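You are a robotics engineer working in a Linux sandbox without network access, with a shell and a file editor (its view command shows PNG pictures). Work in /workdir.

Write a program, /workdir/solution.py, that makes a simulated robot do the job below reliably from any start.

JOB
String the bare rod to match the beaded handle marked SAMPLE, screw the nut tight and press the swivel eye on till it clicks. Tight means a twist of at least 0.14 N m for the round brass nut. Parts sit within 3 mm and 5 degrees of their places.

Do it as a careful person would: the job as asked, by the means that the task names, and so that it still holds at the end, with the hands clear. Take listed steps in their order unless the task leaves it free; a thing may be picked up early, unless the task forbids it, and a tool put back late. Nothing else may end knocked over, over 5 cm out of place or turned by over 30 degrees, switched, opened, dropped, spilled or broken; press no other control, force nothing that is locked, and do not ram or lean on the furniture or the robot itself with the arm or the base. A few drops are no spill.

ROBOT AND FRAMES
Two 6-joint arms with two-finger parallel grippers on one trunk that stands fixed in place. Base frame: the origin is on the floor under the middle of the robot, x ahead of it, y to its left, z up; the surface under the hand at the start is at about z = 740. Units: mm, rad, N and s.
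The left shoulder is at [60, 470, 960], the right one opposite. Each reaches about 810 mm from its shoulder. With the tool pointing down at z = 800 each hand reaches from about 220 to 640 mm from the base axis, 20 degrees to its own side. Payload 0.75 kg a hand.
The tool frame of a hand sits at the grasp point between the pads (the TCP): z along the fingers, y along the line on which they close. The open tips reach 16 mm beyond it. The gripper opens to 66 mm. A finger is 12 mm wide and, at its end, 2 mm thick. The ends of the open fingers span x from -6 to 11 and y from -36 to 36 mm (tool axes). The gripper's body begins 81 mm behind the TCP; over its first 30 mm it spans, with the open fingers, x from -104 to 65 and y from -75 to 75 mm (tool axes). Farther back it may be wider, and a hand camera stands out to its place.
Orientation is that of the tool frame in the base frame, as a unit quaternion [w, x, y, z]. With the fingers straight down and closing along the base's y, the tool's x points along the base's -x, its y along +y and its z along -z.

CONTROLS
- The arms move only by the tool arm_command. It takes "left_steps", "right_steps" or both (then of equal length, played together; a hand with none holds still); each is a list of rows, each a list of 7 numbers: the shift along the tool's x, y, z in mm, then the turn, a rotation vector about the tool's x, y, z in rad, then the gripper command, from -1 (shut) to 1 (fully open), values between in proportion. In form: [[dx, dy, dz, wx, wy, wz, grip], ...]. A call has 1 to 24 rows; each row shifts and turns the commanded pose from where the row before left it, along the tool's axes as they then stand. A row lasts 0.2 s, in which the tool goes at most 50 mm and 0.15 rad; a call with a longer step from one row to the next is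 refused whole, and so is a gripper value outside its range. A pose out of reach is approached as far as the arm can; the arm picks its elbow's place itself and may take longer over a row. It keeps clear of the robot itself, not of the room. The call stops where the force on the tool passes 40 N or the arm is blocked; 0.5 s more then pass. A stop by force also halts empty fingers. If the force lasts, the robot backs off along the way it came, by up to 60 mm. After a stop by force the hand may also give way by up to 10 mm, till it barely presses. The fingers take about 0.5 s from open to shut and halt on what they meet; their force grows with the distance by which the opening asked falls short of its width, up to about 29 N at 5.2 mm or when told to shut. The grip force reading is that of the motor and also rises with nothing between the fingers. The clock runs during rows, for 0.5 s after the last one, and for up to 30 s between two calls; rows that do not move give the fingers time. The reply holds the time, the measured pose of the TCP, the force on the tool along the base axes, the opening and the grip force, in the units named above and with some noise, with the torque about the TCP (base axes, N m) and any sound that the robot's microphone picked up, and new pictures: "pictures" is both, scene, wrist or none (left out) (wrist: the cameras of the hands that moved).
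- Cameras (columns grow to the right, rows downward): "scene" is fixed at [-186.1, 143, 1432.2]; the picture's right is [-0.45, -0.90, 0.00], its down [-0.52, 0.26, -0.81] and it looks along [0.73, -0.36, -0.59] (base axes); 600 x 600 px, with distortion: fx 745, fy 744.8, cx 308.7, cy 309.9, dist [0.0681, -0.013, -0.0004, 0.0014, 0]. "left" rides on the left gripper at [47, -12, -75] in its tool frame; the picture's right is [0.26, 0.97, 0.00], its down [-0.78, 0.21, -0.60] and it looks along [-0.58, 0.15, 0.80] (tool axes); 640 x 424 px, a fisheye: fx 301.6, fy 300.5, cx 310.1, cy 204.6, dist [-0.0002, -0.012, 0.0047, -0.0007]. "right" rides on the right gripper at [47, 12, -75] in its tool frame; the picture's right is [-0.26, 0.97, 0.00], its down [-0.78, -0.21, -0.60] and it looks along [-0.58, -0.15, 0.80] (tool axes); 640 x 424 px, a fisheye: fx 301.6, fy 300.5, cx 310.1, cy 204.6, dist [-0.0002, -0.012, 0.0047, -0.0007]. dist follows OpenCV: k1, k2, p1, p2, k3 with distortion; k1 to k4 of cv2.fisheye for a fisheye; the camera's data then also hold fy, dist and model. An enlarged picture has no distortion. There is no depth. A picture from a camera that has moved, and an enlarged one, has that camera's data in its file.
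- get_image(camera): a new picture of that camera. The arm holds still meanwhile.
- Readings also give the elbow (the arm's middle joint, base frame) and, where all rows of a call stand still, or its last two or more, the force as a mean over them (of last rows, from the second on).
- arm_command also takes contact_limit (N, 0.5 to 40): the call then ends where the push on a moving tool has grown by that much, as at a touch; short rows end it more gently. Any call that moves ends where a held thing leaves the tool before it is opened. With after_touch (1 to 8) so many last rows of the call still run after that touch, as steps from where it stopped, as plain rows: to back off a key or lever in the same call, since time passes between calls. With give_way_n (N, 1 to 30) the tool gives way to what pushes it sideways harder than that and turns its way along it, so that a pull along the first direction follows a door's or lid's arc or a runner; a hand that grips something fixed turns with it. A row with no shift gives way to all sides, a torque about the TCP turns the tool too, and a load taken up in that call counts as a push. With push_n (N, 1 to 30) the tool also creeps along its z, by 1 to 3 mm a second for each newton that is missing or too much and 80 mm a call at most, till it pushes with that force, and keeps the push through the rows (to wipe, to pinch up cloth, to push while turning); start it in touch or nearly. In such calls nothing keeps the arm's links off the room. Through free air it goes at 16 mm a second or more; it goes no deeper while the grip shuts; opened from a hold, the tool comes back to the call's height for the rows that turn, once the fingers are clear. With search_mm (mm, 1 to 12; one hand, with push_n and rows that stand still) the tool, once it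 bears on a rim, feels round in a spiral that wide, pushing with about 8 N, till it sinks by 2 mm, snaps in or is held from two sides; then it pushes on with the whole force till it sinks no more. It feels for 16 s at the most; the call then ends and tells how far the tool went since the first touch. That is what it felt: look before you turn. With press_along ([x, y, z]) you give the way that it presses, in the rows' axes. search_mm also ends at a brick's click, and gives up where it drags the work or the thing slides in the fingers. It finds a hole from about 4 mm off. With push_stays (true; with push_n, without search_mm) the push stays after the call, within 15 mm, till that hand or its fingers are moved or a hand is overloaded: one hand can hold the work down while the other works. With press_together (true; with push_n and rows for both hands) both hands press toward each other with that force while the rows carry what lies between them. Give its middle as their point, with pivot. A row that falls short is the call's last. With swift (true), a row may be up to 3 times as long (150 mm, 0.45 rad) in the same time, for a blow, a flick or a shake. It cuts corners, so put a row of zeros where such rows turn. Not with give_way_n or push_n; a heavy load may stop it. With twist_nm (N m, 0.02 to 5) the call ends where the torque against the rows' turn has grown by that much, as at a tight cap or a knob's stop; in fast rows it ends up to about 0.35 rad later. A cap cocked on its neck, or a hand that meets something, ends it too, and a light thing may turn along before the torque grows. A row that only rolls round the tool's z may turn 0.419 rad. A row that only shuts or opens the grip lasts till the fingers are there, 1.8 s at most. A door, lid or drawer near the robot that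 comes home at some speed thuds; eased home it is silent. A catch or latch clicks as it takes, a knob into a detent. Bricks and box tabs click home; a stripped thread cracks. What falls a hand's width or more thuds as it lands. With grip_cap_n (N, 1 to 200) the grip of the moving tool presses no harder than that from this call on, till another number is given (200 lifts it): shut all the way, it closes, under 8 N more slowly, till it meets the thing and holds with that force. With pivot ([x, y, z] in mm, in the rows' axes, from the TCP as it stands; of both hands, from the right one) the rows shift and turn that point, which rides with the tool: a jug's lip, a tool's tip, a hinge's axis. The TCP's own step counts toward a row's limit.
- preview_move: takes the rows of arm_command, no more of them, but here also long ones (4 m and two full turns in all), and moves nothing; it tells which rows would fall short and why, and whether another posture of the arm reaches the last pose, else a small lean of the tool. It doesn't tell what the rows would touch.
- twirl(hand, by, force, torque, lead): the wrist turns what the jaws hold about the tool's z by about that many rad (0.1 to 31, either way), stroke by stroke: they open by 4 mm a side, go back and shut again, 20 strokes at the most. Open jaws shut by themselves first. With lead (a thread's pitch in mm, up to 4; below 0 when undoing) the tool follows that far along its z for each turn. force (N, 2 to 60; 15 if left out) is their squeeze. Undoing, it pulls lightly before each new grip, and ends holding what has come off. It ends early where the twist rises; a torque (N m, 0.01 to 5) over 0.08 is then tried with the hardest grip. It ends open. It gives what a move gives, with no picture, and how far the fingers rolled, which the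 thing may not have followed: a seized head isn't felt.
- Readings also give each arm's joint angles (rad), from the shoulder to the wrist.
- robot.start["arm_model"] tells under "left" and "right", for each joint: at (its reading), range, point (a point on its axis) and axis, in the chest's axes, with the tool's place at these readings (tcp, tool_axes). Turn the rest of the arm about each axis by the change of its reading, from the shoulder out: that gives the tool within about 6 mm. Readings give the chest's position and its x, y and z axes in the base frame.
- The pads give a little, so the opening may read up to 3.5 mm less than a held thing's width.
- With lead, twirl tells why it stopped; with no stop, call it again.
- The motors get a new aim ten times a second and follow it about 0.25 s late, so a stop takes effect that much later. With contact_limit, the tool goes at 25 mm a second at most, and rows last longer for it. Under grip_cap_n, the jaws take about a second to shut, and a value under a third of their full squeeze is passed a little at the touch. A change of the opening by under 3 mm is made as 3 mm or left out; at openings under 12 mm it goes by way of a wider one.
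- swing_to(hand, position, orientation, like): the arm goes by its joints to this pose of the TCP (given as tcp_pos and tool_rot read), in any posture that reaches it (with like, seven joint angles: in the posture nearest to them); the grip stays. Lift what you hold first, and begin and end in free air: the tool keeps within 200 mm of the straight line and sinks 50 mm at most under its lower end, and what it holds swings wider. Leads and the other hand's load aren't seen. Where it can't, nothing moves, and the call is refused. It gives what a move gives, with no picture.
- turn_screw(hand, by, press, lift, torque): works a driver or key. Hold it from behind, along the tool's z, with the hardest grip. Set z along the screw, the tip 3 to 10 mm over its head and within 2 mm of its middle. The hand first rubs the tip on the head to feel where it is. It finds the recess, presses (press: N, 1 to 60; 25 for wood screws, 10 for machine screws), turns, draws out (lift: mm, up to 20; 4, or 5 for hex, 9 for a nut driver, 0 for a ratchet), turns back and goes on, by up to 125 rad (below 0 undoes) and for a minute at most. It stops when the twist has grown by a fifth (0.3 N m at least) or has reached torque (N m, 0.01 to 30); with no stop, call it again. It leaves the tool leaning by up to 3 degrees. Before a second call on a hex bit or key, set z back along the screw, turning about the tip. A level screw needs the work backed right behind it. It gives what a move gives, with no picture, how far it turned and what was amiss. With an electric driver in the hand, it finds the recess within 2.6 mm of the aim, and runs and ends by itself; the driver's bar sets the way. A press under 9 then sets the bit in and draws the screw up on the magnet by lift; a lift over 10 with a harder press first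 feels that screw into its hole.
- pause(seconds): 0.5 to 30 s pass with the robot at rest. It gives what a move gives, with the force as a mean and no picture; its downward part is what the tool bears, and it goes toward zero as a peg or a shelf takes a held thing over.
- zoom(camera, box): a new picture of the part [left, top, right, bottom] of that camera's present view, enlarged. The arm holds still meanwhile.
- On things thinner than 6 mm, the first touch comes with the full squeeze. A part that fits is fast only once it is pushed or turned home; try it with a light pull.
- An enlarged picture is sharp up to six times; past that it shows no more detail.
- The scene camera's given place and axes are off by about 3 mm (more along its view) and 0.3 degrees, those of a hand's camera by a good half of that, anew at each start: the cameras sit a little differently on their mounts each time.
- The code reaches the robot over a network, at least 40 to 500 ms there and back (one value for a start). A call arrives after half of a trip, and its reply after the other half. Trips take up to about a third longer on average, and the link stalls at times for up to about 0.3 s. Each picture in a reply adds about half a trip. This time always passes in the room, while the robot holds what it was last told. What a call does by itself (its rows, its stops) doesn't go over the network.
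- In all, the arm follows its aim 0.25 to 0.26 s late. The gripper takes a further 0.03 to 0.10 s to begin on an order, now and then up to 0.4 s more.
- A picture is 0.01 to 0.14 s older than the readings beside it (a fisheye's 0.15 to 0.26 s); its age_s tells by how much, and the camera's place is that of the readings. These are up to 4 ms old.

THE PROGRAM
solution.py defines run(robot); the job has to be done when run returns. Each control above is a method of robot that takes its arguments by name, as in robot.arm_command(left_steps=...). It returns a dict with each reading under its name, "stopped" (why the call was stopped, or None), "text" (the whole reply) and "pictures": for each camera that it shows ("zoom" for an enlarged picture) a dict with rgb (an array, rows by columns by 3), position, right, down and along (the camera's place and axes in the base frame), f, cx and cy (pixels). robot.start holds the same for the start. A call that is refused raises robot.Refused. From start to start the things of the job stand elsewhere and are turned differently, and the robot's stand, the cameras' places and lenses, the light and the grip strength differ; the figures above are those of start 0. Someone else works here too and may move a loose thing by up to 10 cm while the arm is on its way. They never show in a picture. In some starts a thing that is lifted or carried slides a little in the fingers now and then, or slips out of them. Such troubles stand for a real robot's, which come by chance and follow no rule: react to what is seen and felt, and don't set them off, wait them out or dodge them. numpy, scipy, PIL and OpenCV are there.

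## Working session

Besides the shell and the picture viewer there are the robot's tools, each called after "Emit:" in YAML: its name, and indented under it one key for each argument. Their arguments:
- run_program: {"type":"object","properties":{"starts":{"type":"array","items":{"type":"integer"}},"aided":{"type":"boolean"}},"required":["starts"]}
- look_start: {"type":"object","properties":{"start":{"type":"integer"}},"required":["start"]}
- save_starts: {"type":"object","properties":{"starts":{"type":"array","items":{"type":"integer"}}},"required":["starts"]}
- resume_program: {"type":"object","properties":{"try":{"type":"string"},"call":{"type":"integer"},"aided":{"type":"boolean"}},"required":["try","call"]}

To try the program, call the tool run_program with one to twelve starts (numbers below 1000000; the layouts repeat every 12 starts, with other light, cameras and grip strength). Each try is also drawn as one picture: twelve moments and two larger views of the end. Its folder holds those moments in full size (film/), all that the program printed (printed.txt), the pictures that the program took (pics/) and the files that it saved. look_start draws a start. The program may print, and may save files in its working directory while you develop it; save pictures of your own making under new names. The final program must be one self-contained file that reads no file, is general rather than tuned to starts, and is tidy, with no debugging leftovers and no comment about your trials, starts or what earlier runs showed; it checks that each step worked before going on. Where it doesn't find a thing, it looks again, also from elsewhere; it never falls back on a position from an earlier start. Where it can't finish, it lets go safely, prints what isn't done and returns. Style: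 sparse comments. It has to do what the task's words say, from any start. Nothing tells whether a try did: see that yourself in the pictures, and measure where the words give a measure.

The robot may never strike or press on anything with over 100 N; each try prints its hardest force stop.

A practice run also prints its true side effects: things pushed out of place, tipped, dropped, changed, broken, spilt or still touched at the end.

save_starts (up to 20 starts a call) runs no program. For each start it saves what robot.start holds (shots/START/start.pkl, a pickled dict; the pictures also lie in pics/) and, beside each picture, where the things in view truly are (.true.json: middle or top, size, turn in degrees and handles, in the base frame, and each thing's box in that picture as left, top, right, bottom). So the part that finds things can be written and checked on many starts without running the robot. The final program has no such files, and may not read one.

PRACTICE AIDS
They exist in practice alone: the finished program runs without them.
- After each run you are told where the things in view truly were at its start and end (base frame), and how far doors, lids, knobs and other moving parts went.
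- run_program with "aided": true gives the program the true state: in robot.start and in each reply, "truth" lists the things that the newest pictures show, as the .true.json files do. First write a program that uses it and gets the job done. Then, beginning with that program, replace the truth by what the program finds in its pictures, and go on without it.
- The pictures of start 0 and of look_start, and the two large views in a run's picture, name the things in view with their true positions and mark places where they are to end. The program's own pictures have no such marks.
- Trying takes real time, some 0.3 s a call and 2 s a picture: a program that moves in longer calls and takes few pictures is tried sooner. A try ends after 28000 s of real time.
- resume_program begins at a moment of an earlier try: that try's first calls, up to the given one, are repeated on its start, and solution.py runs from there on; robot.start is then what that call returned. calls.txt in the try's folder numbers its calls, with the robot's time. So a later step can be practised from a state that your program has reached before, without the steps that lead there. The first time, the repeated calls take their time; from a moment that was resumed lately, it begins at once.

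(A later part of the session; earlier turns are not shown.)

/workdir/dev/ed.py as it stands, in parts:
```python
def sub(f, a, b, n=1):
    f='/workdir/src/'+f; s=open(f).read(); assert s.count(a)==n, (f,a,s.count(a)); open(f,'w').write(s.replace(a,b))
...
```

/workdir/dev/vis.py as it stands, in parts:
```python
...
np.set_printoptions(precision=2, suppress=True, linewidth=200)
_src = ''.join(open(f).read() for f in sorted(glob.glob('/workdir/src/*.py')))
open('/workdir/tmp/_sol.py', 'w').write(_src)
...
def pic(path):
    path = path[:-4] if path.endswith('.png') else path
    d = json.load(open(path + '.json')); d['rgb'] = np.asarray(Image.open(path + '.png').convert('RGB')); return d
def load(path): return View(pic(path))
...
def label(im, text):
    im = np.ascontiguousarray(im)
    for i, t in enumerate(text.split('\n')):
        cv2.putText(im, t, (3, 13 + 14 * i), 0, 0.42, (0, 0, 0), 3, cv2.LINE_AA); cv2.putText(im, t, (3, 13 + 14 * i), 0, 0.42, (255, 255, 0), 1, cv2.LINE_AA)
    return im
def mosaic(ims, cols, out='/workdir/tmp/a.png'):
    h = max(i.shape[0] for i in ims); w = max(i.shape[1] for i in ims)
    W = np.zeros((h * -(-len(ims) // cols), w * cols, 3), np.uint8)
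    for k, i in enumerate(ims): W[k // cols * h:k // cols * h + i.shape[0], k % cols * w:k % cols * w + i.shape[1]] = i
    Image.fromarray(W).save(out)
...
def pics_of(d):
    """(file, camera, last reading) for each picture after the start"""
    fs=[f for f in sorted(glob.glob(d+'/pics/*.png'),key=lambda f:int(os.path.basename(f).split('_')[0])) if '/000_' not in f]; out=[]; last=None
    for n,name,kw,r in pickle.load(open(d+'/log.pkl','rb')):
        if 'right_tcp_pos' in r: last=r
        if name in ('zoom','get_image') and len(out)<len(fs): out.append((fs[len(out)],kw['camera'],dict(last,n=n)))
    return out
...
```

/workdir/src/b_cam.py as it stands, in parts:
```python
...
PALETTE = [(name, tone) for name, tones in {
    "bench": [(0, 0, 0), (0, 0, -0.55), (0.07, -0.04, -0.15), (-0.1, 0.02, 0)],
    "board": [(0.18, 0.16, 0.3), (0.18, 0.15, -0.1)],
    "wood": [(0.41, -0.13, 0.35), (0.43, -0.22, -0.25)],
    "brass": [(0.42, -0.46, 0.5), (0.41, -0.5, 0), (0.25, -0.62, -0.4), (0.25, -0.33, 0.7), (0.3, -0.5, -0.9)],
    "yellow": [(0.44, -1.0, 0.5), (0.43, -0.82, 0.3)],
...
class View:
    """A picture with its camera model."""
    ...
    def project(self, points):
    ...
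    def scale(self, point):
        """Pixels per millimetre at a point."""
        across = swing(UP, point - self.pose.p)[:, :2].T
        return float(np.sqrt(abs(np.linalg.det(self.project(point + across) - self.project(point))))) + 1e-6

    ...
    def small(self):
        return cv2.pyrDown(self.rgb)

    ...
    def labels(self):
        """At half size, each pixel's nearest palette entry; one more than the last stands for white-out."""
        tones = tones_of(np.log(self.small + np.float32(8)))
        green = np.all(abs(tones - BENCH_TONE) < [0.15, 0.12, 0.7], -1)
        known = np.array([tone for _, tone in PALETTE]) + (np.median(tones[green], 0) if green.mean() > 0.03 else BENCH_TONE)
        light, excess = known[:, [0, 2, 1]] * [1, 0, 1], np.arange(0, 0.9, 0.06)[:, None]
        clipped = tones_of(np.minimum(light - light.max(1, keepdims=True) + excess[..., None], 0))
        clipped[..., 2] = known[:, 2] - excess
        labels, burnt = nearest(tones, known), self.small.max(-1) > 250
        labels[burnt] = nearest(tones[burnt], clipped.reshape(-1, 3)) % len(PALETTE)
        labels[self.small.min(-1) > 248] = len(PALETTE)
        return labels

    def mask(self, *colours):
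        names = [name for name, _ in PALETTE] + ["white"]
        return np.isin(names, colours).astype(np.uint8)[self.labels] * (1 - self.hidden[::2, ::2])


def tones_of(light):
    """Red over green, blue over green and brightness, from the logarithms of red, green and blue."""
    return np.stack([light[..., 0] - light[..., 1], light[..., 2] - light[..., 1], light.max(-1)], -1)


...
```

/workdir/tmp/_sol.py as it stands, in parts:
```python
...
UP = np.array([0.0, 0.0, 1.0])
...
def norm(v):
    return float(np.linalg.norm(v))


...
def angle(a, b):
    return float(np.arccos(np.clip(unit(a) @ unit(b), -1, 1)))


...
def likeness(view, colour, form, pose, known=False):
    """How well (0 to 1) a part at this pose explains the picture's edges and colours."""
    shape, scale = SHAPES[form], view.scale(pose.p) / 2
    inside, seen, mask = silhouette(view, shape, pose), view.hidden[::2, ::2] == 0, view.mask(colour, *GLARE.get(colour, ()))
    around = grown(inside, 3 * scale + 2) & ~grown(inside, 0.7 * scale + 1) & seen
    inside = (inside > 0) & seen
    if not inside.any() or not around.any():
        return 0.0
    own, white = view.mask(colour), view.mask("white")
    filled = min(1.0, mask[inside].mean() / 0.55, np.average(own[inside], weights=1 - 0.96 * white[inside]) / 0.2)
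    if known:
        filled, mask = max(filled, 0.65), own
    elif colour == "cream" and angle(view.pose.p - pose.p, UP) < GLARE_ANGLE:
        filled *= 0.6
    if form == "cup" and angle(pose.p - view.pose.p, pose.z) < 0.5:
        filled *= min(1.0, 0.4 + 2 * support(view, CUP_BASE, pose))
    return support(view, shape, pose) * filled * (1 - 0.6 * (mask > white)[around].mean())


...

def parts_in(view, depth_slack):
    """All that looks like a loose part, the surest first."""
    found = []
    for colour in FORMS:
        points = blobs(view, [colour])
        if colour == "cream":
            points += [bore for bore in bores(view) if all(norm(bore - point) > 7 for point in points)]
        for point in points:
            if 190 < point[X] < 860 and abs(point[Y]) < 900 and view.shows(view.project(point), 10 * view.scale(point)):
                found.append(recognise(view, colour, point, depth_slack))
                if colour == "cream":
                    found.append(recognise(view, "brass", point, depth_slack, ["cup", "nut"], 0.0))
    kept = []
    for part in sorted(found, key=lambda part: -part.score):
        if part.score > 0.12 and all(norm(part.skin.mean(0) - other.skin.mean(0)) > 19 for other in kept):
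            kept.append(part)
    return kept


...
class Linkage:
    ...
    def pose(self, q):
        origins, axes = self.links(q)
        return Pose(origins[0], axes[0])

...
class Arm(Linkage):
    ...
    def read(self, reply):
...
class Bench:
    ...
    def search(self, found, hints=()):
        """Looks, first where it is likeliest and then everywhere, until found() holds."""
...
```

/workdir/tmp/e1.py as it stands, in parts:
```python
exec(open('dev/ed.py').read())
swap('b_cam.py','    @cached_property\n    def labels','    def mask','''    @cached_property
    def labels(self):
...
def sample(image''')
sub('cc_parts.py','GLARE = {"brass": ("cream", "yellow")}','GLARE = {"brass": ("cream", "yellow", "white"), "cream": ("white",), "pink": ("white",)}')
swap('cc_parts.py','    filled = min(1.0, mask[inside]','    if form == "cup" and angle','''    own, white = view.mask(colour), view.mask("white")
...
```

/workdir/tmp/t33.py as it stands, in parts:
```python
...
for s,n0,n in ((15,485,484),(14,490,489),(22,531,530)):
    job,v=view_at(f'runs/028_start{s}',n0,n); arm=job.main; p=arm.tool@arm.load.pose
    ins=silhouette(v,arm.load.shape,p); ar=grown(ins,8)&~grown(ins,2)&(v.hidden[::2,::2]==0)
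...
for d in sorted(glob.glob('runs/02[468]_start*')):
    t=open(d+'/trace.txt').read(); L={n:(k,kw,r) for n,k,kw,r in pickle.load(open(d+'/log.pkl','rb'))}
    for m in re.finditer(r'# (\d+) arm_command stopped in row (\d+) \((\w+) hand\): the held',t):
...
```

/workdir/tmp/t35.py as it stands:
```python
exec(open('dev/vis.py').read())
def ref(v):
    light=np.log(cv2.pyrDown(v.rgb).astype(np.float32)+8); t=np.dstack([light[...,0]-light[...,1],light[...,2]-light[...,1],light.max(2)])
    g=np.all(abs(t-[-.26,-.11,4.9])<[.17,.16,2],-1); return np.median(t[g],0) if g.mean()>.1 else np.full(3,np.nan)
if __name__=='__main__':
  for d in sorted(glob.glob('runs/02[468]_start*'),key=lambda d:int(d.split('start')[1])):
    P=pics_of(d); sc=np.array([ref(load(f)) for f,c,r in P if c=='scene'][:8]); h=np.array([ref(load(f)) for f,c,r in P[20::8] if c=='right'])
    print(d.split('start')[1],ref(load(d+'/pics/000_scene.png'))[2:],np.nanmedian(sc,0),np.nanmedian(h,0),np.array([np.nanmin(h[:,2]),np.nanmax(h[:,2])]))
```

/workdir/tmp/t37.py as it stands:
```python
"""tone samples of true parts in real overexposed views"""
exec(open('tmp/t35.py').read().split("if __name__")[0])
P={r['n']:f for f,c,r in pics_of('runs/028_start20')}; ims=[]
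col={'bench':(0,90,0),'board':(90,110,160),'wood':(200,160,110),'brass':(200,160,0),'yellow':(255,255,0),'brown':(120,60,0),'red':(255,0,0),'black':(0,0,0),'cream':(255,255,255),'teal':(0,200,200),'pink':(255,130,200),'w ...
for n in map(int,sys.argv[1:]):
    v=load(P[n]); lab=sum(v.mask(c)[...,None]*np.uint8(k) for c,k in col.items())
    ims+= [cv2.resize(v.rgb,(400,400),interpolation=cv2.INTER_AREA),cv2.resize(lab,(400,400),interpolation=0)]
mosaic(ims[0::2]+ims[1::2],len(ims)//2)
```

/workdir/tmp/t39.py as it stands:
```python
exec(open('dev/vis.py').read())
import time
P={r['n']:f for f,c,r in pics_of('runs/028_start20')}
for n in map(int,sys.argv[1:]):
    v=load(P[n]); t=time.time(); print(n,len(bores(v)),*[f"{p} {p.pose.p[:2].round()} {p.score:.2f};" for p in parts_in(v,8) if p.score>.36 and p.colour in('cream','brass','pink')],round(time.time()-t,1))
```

View /workdir/tmp/a.png

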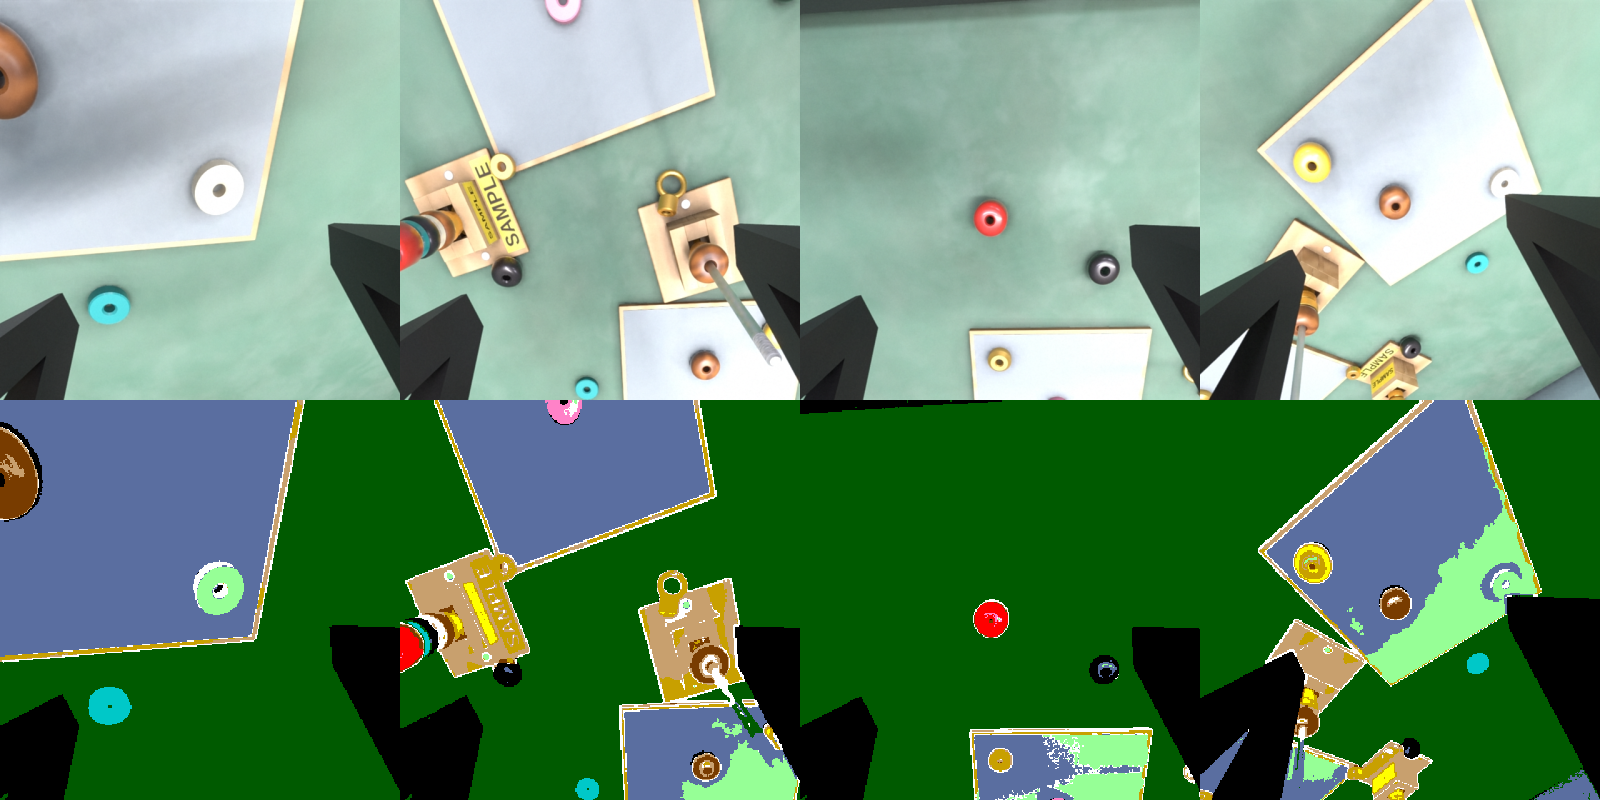

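```bash
cd /workdir && cat > tmp/t40.py <<'EOF'
exec(open('tmp/t37.py').read().split("for n in map")[0])
ims=[];ls=[]
for n,p in [(158,(511,-365)),(152,(511,-370)),(128,(551,15)),(208,(550,13)),(138,(715,-327)),(164,(598,-287)),(132,(604,-289))]:
    v=load(P[n]); p=np.array([*p,746.]); c=v.project(p); r=int(24*v.scale(p))
    lab=cv2.resize(sum(v.mask(c)[...,None]*np.uint8(k) for c,k in col.items()),None,fx=2,fy=2,interpolation=0)
    im=cv2.getRectSubPix(v.rgb,(2*r,2*r),tuple(map(float,c))); ims.append(label(cv2.resize(im,(230,230)),str(n)))
    ls.append(cv2.resize(cv2.getRectSubPix(lab,(2*r,2*r),tuple(map(float,c))),(230,230),interpolation=0))
    print(n,ref(v),round(angle(v.pose.p-p,UP),2),' '.join(','.join(map(str,q)) for q in ims[-1][115,45:120:7]))
mosaic(ims+ls,len(ims))
v=load(P[132]); print(v.rgb[470,440:500:8].tolist(), v.rgb[330,500:530:6].tolist())
EOF
python3 tmp/t40.py
```

```text
158 [-0.21 -0.09  5.23] 0.23 162,165,177 150,126,144 251,216,236 254,253,254 255,255,255 255,255,255 254,253,254 250,223,242 160,139,154 146,139,151 124,117,126
152 [-0.19 -0.09  5.34] 0.32 184,161,178 250,216,239 254,240,254 255,242,255 254,241,254 255,243,255 255,235,253 246,198,226 197,149,171 172,131,148 202,153,175
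128 [-0.2  -0.1   5.37] 0.53 185,190,199 163,169,175 145,148,146 156,151,141 255,255,252 253,253,252 255,255,254 254,254,255 254,253,253 255,255,255 255,254,254
208 [-0.2  -0.1   5.31] 0.43 203,211,220 190,197,206 171,176,184 144,144,145 155,150,140 255,255,254 255,255,255 255,255,254 255,254,255 255,255,254 249,248,244
138 [-0.21 -0.09  5.24] 0.46 116,140,126 98,118,103 174,178,163 255,255,252 255,255,255 255,255,254 255,255,255 255,255,255 224,223,215 107,111,98 98,106,93
164 [-0.2  -0.1   5.26] 0.33 174,181,193 163,172,183 148,156,167 148,134,112 250,231,137 254,239,137 255,240,139 255,238,136 215,182,106 90,71,50 106,83,58
132 [-0.19 -0.09  5.28] 0.28 135,126,80 255,255,162 253,253,155 129,121,75 232,214,132 255,253,174 255,255,192 255,255,191 253,248,172 177,125,59 160,111,64
[[255, 255, 231], [254, 255, 242], [255, 255, 240], [255, 255, 220], [222, 210, 179], [155, 170, 157], [149, 170, 158], [149, 172, 158]] [[255, 249, 213], [255, 255, 227], [255, 255, 219], [253, 239, 200], [254, 235, 196]]
```

View /workdir/tmp/a.png

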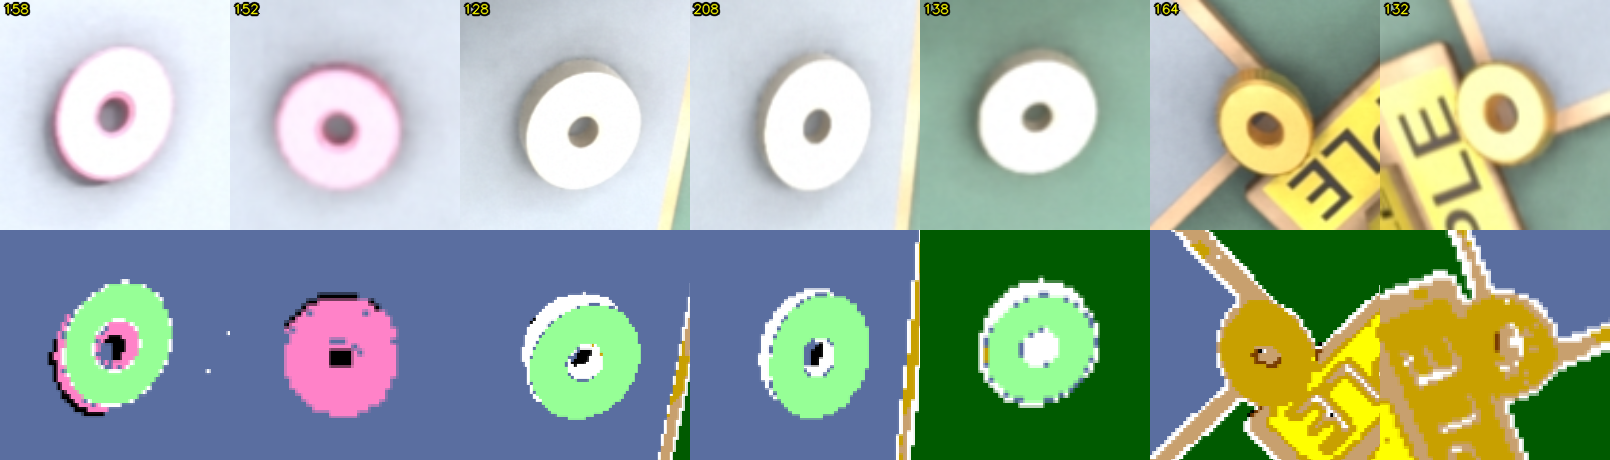

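```bash
cd /workdir && cat > tmp/e2.py <<'EOF'
exec(open('dev/ed.py').read())
sub('b_cam.py','labels[self.small.min(-1) > 248] = len(PALETTE)','labels[np.all(self.small > [248, 248, 208], -1)] = len(PALETTE)')
sub('cc_parts.py','''    if form == "cup" and angle(pose.p''','''    if colour == "cream":
        filled *= np.interp(view.mask("pink")[inside].mean(), (0.03, 0.07), (1, 0.3))
    if form == "cup" and angle(pose.p''')
EOF
python3 tmp/e2.py && python3 tmp/t39.py 128 132 138 152 158 164 202 208
cat > tmp/t41.py <<'EOF'
"""old code at gain 1 against new code at several exposures, on hand views"""
import sys,re
old={}; 
exec(open('dev/vis.py').read().replace('/workdir/src/*.py','/workdir/tmp/src_028/*.py').replace('_sol.py','_sol0.py'),old)
exec(open('dev/vis.py').read())
def ref(v):
    t=tones_of(np.log(v.small+np.float32(8))); g=np.all(abs(t-[-.26,-.11,4.9])<[.17,.16,2],-1); return np.median(t[g],0)[2] if g.mean()>.1 else None
R={}
for s in sys.argv[1:]:
    d=f'runs/028_start{s}'; P={r['n']:(f,c) for f,c,r in pics_of(d)}
    ns=[int(l.split()[1]) for l in open(d+'/trace.txt') if l.startswith('  note') and re.search(r'(cream|brass|pink)[^;]* 0\.[6-9]',l)]
    ns=[n for n in ns if n in P and P[n][1]!='scene'][:7]
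    for n in ns:
        p=pic(P[n][0]); b=ref(View(p))
        if b is None: continue
        base=[q for q in old['parts_in'](old['View'](p),10) if q.score>.58]
        for lv in (0,5.2,5.4):
            g=np.exp(lv-b) if lv else 1
            new=parts_in(View(dict(p,rgb=np.clip(p['rgb']*float(g),0,255).astype('uint8'))),10)
            for q in base:
                m=[x for x in new if norm((x.pose.p-q.pose.p)[:2])<15]; ok=m and str(m[0])==str(q)
                R.setdefault(str(q),{}).setdefault(lv,[]).append(m[0].score if ok else 0)
                if not lv: R[str(q)].setdefault('old',[]).append(q.score)
                if not ok or m[0].score<(.45 if lv else q.score-.04): print(s,n,lv,q,q.pose.p[:2].round(),round(q.score,2),'->',*[f'{x} {x.score:.2f}' for x in m],flush=True)
            for x in new:
                if x.score>.5 and not any(norm((x.pose.p-q.pose.p)[:2])<15 for q in base) and x.colour in('cream','brass'): print(s,n,lv,'extra',x,x.pose.p[:2].round(),round(x.score,2),flush=True)
for k,v in sorted(R.items()): print(k,len(v[0]),{l:round(float(np.median(x)),2) for l,x in v.items()})
EOF
(OMP_NUM_THREADS=1 timeout 500 python3 tmp/t41.py 12 13 16 > tmp/o1.txt 2>&1 &  OMP_NUM_THREADS=1 timeout 500 python3 tmp/t41.py 17 18 21 > tmp/o2.txt 2>&1; wait); cat tmp/o1.txt tmp/o2.txt
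```

```text
128 1 cream spacer [551.  15.] 0.56; 1.2
132 1 brass eye [ 478. -216.] 0.62; brass nut [ 604. -289.] 0.40; cream spacer [ 451. -142.] 0.36; 8.3
138 2 cream spacer [ 715. -327.] 0.61; brass nut [ 597. -286.] 0.51; cream spacer [ 610. -248.] 0.37; 4.9
152 4 brass cup [ 452. -431.] 0.80; pink spacer [ 511. -370.] 0.68; brass nut [ 602. -286.] 0.52; 5.2
158 2 brass cup [ 450. -427.] 0.77; 1.8
164 1 cream spacer [ 714. -326.] 0.67; brass nut [ 598. -287.] 0.57; 10.8
202 3 cream spacer [ 716. -328.] 0.60; cream spacer [549.  19.] 0.41; cream spacer [ 738. -176.] 0.39; brass eye [ 619. -285.] 0.37; 9.1
208 1 cream spacer [550.  13.] 0.55; 1.3
12 347 5.4 yellow bead [ 464. -139.] 0.83 ->
12 347 5.4 brass nut [ 575. -261.] 0.62 ->
13 118 5.4 pink spacer [ 452. -288.] 0.76 ->
13 144 5.4 brass eye [400.  -8.] 0.67 ->
13 205 5.4 yellow bead [486.  95.] 0.83 ->
16 46 0 extra cream spacer [568. 326.] 0.56
16 46 5.4 extra cream spacer [574. 666.] 0.5
16 126 5.4 cream spacer [496.  10.] 0.77 -> cream spacer 0.45
16 126 5.4 extra brass cup [ 599. -107.] 0.51
black bead 4 {0: 0.79, 'old': 0.79, 5.2: 0.8, 5.4: 0.8}
brass cup 9 {0: 0.73, 'old': 0.73, 5.2: 0.79, 5.4: 0.77}
brass eye 4 {0: 0.76, 'old': 0.76, 5.2: 0.77, 5.4: 0.78}
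brass nut 1 {0: 0.62, 'old': 0.62, 5.2: 0.83, 5.4: 0.0}
brown bead 4 {0: 0.82, 'old': 0.82, 5.2: 0.83, 5.4: 0.83}
cream spacer 7 {0: 0.78, 'old': 0.77, 5.2: 0.64, 5.4: 0.62}
pink spacer 2 {0: 0.69, 'old': 0.69, 5.2: 0.66, 5.4: 0.33}
red bead 1 {0: 0.88, 'old': 0.88, 5.2: 0.89, 5.4: 0.9}
teal spacer 5 {0: 0.78, 'old': 0.78, 5.2: 0.79, 5.4: 0.79}
yellow bead 4 {0: 0.83, 'old': 0.83, 5.2: 0.72, 5.4: 0.24}
18 52 5.2 brass cup [ 474. -108.] 0.62 ->
18 82 0 extra brass cup [ 257. -163.] 0.58
18 82 5.2 extra brass eye [320.  -1.] 0.5
18 82 5.4 extra brass cup [ 257. -163.] 0.72
18 82 5.4 extra brass eye [319.  -2.] 0.64
18 84 5.2 extra brass cup [ 250. -172.] 0.56
21 300 5.4 pink spacer [ 538. -416.] 0.71 ->
black bead 2 {0: 0.84, 'old': 0.84, 5.2: 0.85, 5.4: 0.72}
brass cup 11 {0: 0.74, 'old': 0.74, 5.2: 0.75, 5.4: 0.77}
brass eye 3 {0: 0.62, 'old': 0.62, 5.2: 0.64, 5.4: 0.68}
brass nut 4 {0: 0.68, 'old': 0.68, 5.2: 0.74, 5.4: 0.74}
brown bead 2 {0: 0.84, 'old': 0.84, 5.2: 0.84, 5.4: 0.85}
cream spacer 11 {0: 0.7, 'old': 0.7, 5.2: 0.65, 5.4: 0.61}
pink spacer 2 {0: 0.67, 'old': 0.67, 5.2: 0.7, 5.4: 0.3}
red bead 1 {0: 0.73, 'old': 0.73, 5.2: 0.74, 5.4: 0.72}
teal spacer 1 {0: 0.64, 'old': 0.64, 5.2: 0.65, 5.4: 0.65}
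yellow bead 1 {0: 0.72, 'old': 0.72, 5.2: 0.74, 5.4: 0.74}
```

```bash
cd /workdir && python3 - <<'EOF'
exec(open('dev/ed.py').read())
sub('cc_parts.py','''        if colour == "cream":
            points +=''','''        if colour in ("cream", "pink"):
            points +=''')
EOF
grep -n -i -B1 -A1 "reach" runs/028_start20/trace.txt | cut -c1-200; grep -n -i "reach" runs/028_start20/calls.txt | cut -c1-300; cat src/e_arm.py
```

```text
144-  note 185
145:  # 186 arm_command right hand out of reach, approached as far as the arm can: row 1 (row 1: the arm is stretched; short by 12.0 mm and 0.017 rad)
146:SETBACK 186 the right arm was stopped: out of reach
147-  note 190 black bead [ 350. -317.  751.] 0.70; brass eye [ 451. -192.  750.] 0.49;
--
296-  note 487 cream spacer [581. 293. 748.] 0.39; cream spacer [580. 258. 747.] 0.38; brass cup [439. 344. 752.] 0.37; brass cup [434. 291. 745.] 0.34; brass nut [436. 238. 748.] 0.32; brass nut [499
297:  # 489 arm_command left hand out of reach, approached as far as the arm can: row 1 (row 1: the arm is stretched; short by 11.0 mm and 0.035 rad)
298:SETBACK 489 the left arm was stopped: out of reach
299-real 1829.04 cpu 598.18
# ---------------------------------------------------------------- arms

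class Setback(Exception):
    """A step failed in a way that is worth another attempt."""


class Mark:
    """A fixed point that a hand camera has seen, with what was known of it beforehand."""

    def __init__(self, point, doubt):
        self.prior, self.doubt = np.array(point, float), np.ones(3) * doubt
        self.p = self.prior.copy()


def between(a, b, share):
    return Pose(a.p + share * (b.p - a.p), a.R @ turn(share * turn_of(a.R.T @ b.R)))


def zoom(robot, camera, view, point, radius):
    """An enlarged picture of the ball about a point."""
    rim = view.project(point + circle(radius, 0, 12)[0] @ swing(UP, point - view.pose.p).T)
    half = float(np.clip(np.ptp(rim, axis=0).max() / 2, 45, view.size.min() / 2 - 1))
    middle = np.clip((rim.min(0) + rim.max(0)) / 2, half, view.size - half)
    box = [int(v) for v in (*(middle - half), *(middle + half))]
    return View(robot.zoom(camera=camera, box=box)["pictures"]["zoom"])


class Arm(Linkage):
    """An arm with its true geometry as learnt from its camera; `motors` is the geometry of readings and commands."""

    def __init__(self, robot, name):
        build = robot.start["arm_model"][name], np.array(robot.start["chest position"])
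        super().__init__(*build)
        self.motors = Linkage(*build)
        self.robot, self.name = robot, name
        self.offset = np.zeros(6)
        self.sightings, self.plumbs, self.heard = [], [], []
        # Friction: how far (rad) the aim has to lead each joint when it moves backward and forward.
        self.drag = np.array([[-1, -30, -10, -3, -6, -3], [3, -2, -2, 3, 3, 3]]) * 1e-3
        self.forward = np.zeros(6, int)
        self.read(robot.start)
        self.aim, self.aim_known = self.reading, False
        self.jaws = 66.0
        self.load = None
        self.lens = robot.start["pictures"][name]
        self.told_mount = self.mount = self.told.inverse() @ View(self.lens).pose
        self.mount_score = 0.0
        self.find_camera(View(self.lens, self.mount))

    def read(self, reply):
        w, x, y, z = reply[self.name + "_tool_rot"]
        self.told = Pose(reply[self.name + "_tcp_pos"], Rotation.from_quat([x, y, z, w]).as_matrix())
        q = np.array(reply[self.name + "_joint angles"])[self.index] * self.sign + self.zero
        pose, weight = self.motors.pose(q), np.repeat([0.01, 1.0], 3)
        J = self.motors.jacobian(q, pose.p) * weight[:, None]
        miss = np.concatenate([self.told.p - pose.p, turn_of(self.told.R @ pose.R.T)]) * weight
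        self.reading = q + np.linalg.solve(J.T @ J + np.eye(6), J.T @ miss)
        self.force, self.moment = np.array(reply[self.name + "_wrist_force"]), np.array(reply[self.name + "_moment"])
        self.opening = reply[self.name + "_opening"]
        self.heard += [line for line in reply.get("text", "").splitlines() if line.startswith("heard")]
        return reply

    @property
    def q(self):
        return self.reading + self.offset

    @property
    def tool(self):
        return self.pose(self.q)

    @property
    def borne(self):
        """Whether the hand rests on something."""
        return self.force[Z] > 11

    def boxes(self, q, opening):
        """Middles, axes and half sizes of the boxes around the arm."""
        table = body_boxes(opening, np.sign(self.mount.p[Y]))
        origins, axes = self.links(q)
        link, low, high = table[:, 0].astype(int), table[:, 1::2], table[:, 2::2]
        axes = np.stack(axes, -3)[..., link, :, :]
        return np.stack(origins, -2)[..., link, :] + (axes @ ((low + high) / 2)[..., None])[..., 0], axes, (high - low) / 2

    def gaps(self, postures, opening, balls):
        """For each posture and box, the distance to the nearest ball (x, y, z, radius) and the height of its lowest corner."""
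        middles, axes, halves = self.boxes(np.array(postures), opening)
        lowest = middles[..., Z] - (abs(axes[..., Z, :]) * halves).sum(-1)
        gaps = np.full(lowest.shape, 60.0)
        for k in range(len(postures)):
            near = balls[balls[:, Z] + balls[:, 3] > lowest[k].min() - 40]
            if len(near):
                outside = np.maximum(abs((near[:, :3] - middles[k][:, None]) @ axes[k]) - halves[:, None], 0)
                gaps[k] = (np.sqrt((outside ** 2).sum(-1)) - near[:, 3]).min(1)
        return gaps, lowest

    # -- moving

    def lead(self, q):
        return self.drag[self.forward, range(6)] * self.load_share(q)

    def load_share(self, q):
        return np.array([1, max(self.distance(self.pose(q).p), 250) / 500, 1, 1, 1, 1])

    def send(self, aims, **options):
        """Leads the motors' aim through these postures, a row or more for each."""
        poses, ends = [self.motors.pose(self.aim)], [self.aim]
        for aim in aims:
            step = poses[-1].inverse() @ self.motors.pose(aim)
            count = int(max(norm(step.p) / 45, norm(turn_of(step.R)) / 0.135)) + 1
            ends += list(np.linspace(ends[-1], aim, count + 1)[1:])
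            poses += [self.motors.pose(q) for q in ends[-count:]]
        steps = [a.inverse() @ b for a, b in zip(poses, poses[1:])]
        rows = [[float(v) for v in (*s.p, *turn_of(s.R), self.jaws / 33 - 1)] for s in steps]
        for first in range(0, len(rows), 24):
            reply = self.read(self.robot.arm_command(**{self.name + "_steps": rows[first:first + 24]}, **options))
            self.aim = ends[min(first + 24, len(rows))]
            if reply["stopped"] or "out of reach" in reply["text"]:
                self.aim, self.aim_known = self.reading, False
                raise Setback(f"the {self.name} arm was stopped: {reply['stopped'] or 'out of reach'}")
            if self.load and self.opening < 4:
                raise Setback(f"the {self.load} has slipped out")

    def take_aim(self):
        """Rows are relative, so after a stop the aim is set anew, where the arm stands."""
        if not self.aim_known:
            self.aim = self.reading + self.drag.mean(0) * self.load_share(self.q)
            pose, like = self.motors.pose(self.aim), np.zeros(7)
            like[self.index] = (self.aim - self.zero) * self.sign
            x, y, z, w = Rotation.from_matrix(pose.R).as_quat().tolist()
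            self.read(self.robot.swing_to(hand=self.name, position=pose.p.tolist(), orientation=[w, x, y, z], like=like.tolist()))
            self.aim_known = True

    def follow(self, postures, rest=1, learn=0.5, **options):
        aims, last = [], self.q
        for q in postures:
            moves = abs(q - last) > 0.002
            self.forward, last = np.where(moves, q > last, self.forward), np.where(moves, q, last)
            aims.append(q - self.offset + self.lead(q))
        self.send(aims + aims[-1:] * rest, **options)
        if not self.borne:
            self.drag[self.forward, range(6)] += learn * np.clip(postures[-1] - self.q, -0.012, 0.012) / self.load_share(self.q)

    def line(self, pose, pace=10.0, **options):
        """Moves the tool straight, by `pace` mm a row."""
        start = self.tool
        count = int(max(norm(pose.p - start.p), 150 * norm(turn_of(start.R.T @ pose.R))) / pace) + 1
        postures = [self.joints(between(start, pose, (i + 1) / count)) for i in range(count)]
        if self.ease(postures).min() < -0.04:
            raise Setback(f"the {self.name} arm can't go there")
        self.follow(postures, **options)

    def settle(self, pose, point=ENDS, across=0.8, along=1.0, pace=5.0, tries=5):
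        """Moves until a point of the tool is where this pose puts it, within tolerances in plan and in height."""
        for _ in range(tries):
            self.line(pose, pace)
            miss = self.tool(point) - pose(point)
            dbg('   settle', miss, self.force)
            if norm(miss[:2]) < across and abs(miss[Z]) < along or self.borne and miss[Z] > 0:
                break
        return miss

    def set_jaws(self, opening, force=200):
        self.jaws = min(opening, 66.0)
        self.send([self.aim], grip_cap_n=force)

    def let_go(self):
        self.load = None
        self.set_jaws(max(self.opening, 15) + 16)

    def holds(self, shape):
        return -4.5 < self.opening - 2 * shape.radius < 1.5

    def roll(self, to, pace=0.4, **options):
        """Rolls the wrist alone; returns why it was stopped, if it was."""
        by = to - self.aim[5]
        count = int(abs(by) / pace) + 1
        rows = [[0, 0, 0, 0, 0, step, self.jaws / 33 - 1] for step in [float(by / count)] * count + [0]]
        stopped = self.read(self.robot.arm_command(**{self.name + "_steps": rows}, **options))["stopped"]
        self.aim, self.aim_known = (self.reading, False) if stopped else (np.r_[self.aim[:5], to], self.aim_known)
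        return stopped

    # -- seeing

    @property
    def camera(self):
        return View(self.lens, self.tool @ self.mount)

    @property
    def fingers(self):
        return [self.tool((FINGER + [0, self.opening / 2, 0]) * [1, side, 1]) for side in (1, -1)]

    @property
    def burden(self):
        return [(self.tool @ self.load.pose)(1.04 * body) for body in self.load.shape.bodies]

    def look(self, point, radius):
        camera = self.camera
        view = zoom(self.robot, self.name, camera, point, radius)
        view.pose = camera.pose @ Pose(np.zeros(3), (self.told @ self.told_mount).R.T @ view.pose.R)
        return view.hiding(self.fingers)

    def find_camera(self, view):
        """Learns where the camera sits from the fingertips in a view whose pose is given in the tool's frame."""
        edges = finger_edges(self.opening)
        seen = fit(view, edges, Pose(np.zeros(3)), (6, 5, 4, 3, 2, 1.5, 1, 0.7, 0.5), turn_slack=0.002)
        score = support(view, edges, seen)
        dbg('camera', self.name, view.pose.p - seen.p - self.told_mount.p, score)
        if score > max(self.mount_score - 0.1, 0.5):
            self.mount, self.mount_score = Pose(view.pose.p - seen.p, self.mount.R), score

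    def sight(self, mark, point, depth_doubt):
        """Notes that the camera now sees a mark at this point."""
        local = self.tool.inverse()(point)
        along = unit(local - self.mount.p)
        across = 0.4 + norm(local - self.mount.p) / 300
        weight = (np.eye(3) - np.outer(along, along)) / across + np.outer(along, along) / np.hypot(across, depth_doubt)
        self.sightings = self.sightings[-70:] + [(mark, self.reading, local, weight)]

    def plumb(self, direction, doubt):
        """Notes that something upright now seems to stand in this direction."""
        self.plumbs = self.plumbs[-50:] + [(self.reading, self.tool.R.T @ direction, doubt)]

    def calibrate(self):
        """Fits the joints' offsets and the shoulder's place to all notes; returns how that moves what was just seen."""
        before = self.tool
        marks = list(dict.fromkeys(sighting[0] for sighting in self.sightings))
        firm = np.concatenate([[0.02, 0.015, 0.015, 0.05, 0.05, 0.05, 6, 6, 6]] + [m.doubt for m in marks]) ** -2.0
        for _ in range(6):
            gone = np.concatenate([self.offset, self.shoulder - self.motors.shoulder] + [m.p - m.prior for m in marks])
            held = firm / np.maximum(1, gone ** 2 * firm / 9)
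            H, g = np.diag(held), held * gone
            terms = []
            for mark, reading, local, weight in self.sightings:
                tool, first = self.pose(reading + self.offset), 9 + 3 * marks.index(mark)
                J = np.hstack([self.jacobian(reading + self.offset, tool(local))[:3], np.eye(3), -np.eye(3)])
                terms.append(([*range(9), *range(first, first + 3)], weight @ tool.R.T @ J, weight @ tool.R.T @ (tool(local) - mark.p)))
            for reading, local, doubt in self.plumbs:
                seen = self.pose(reading + self.offset).R @ local
                J = np.cross(self.jacobian(reading + self.offset, self.shoulder)[3:].T, seen).T
                terms.append((list(range(6)), J[:2] / doubt, seen[:2] / doubt))
            for index, J, miss in terms:
                trust = 1 / (1 + miss @ miss / 9) ** 0.75
                H[np.ix_(index, index)] += trust * J.T @ J
                g[index] += trust * J.T @ miss
            step = -np.linalg.solve(H, g)
            self.offset, self.shoulder = self.offset + step[:6], self.shoulder + step[6:9]
            for mark, shift in zip(marks, step[9:].reshape(-1, 3)):
                mark.p = mark.p + shift
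            if abs(step[:6]).max() < 1e-3:
                break
        return self.tool @ before.inverse()
```

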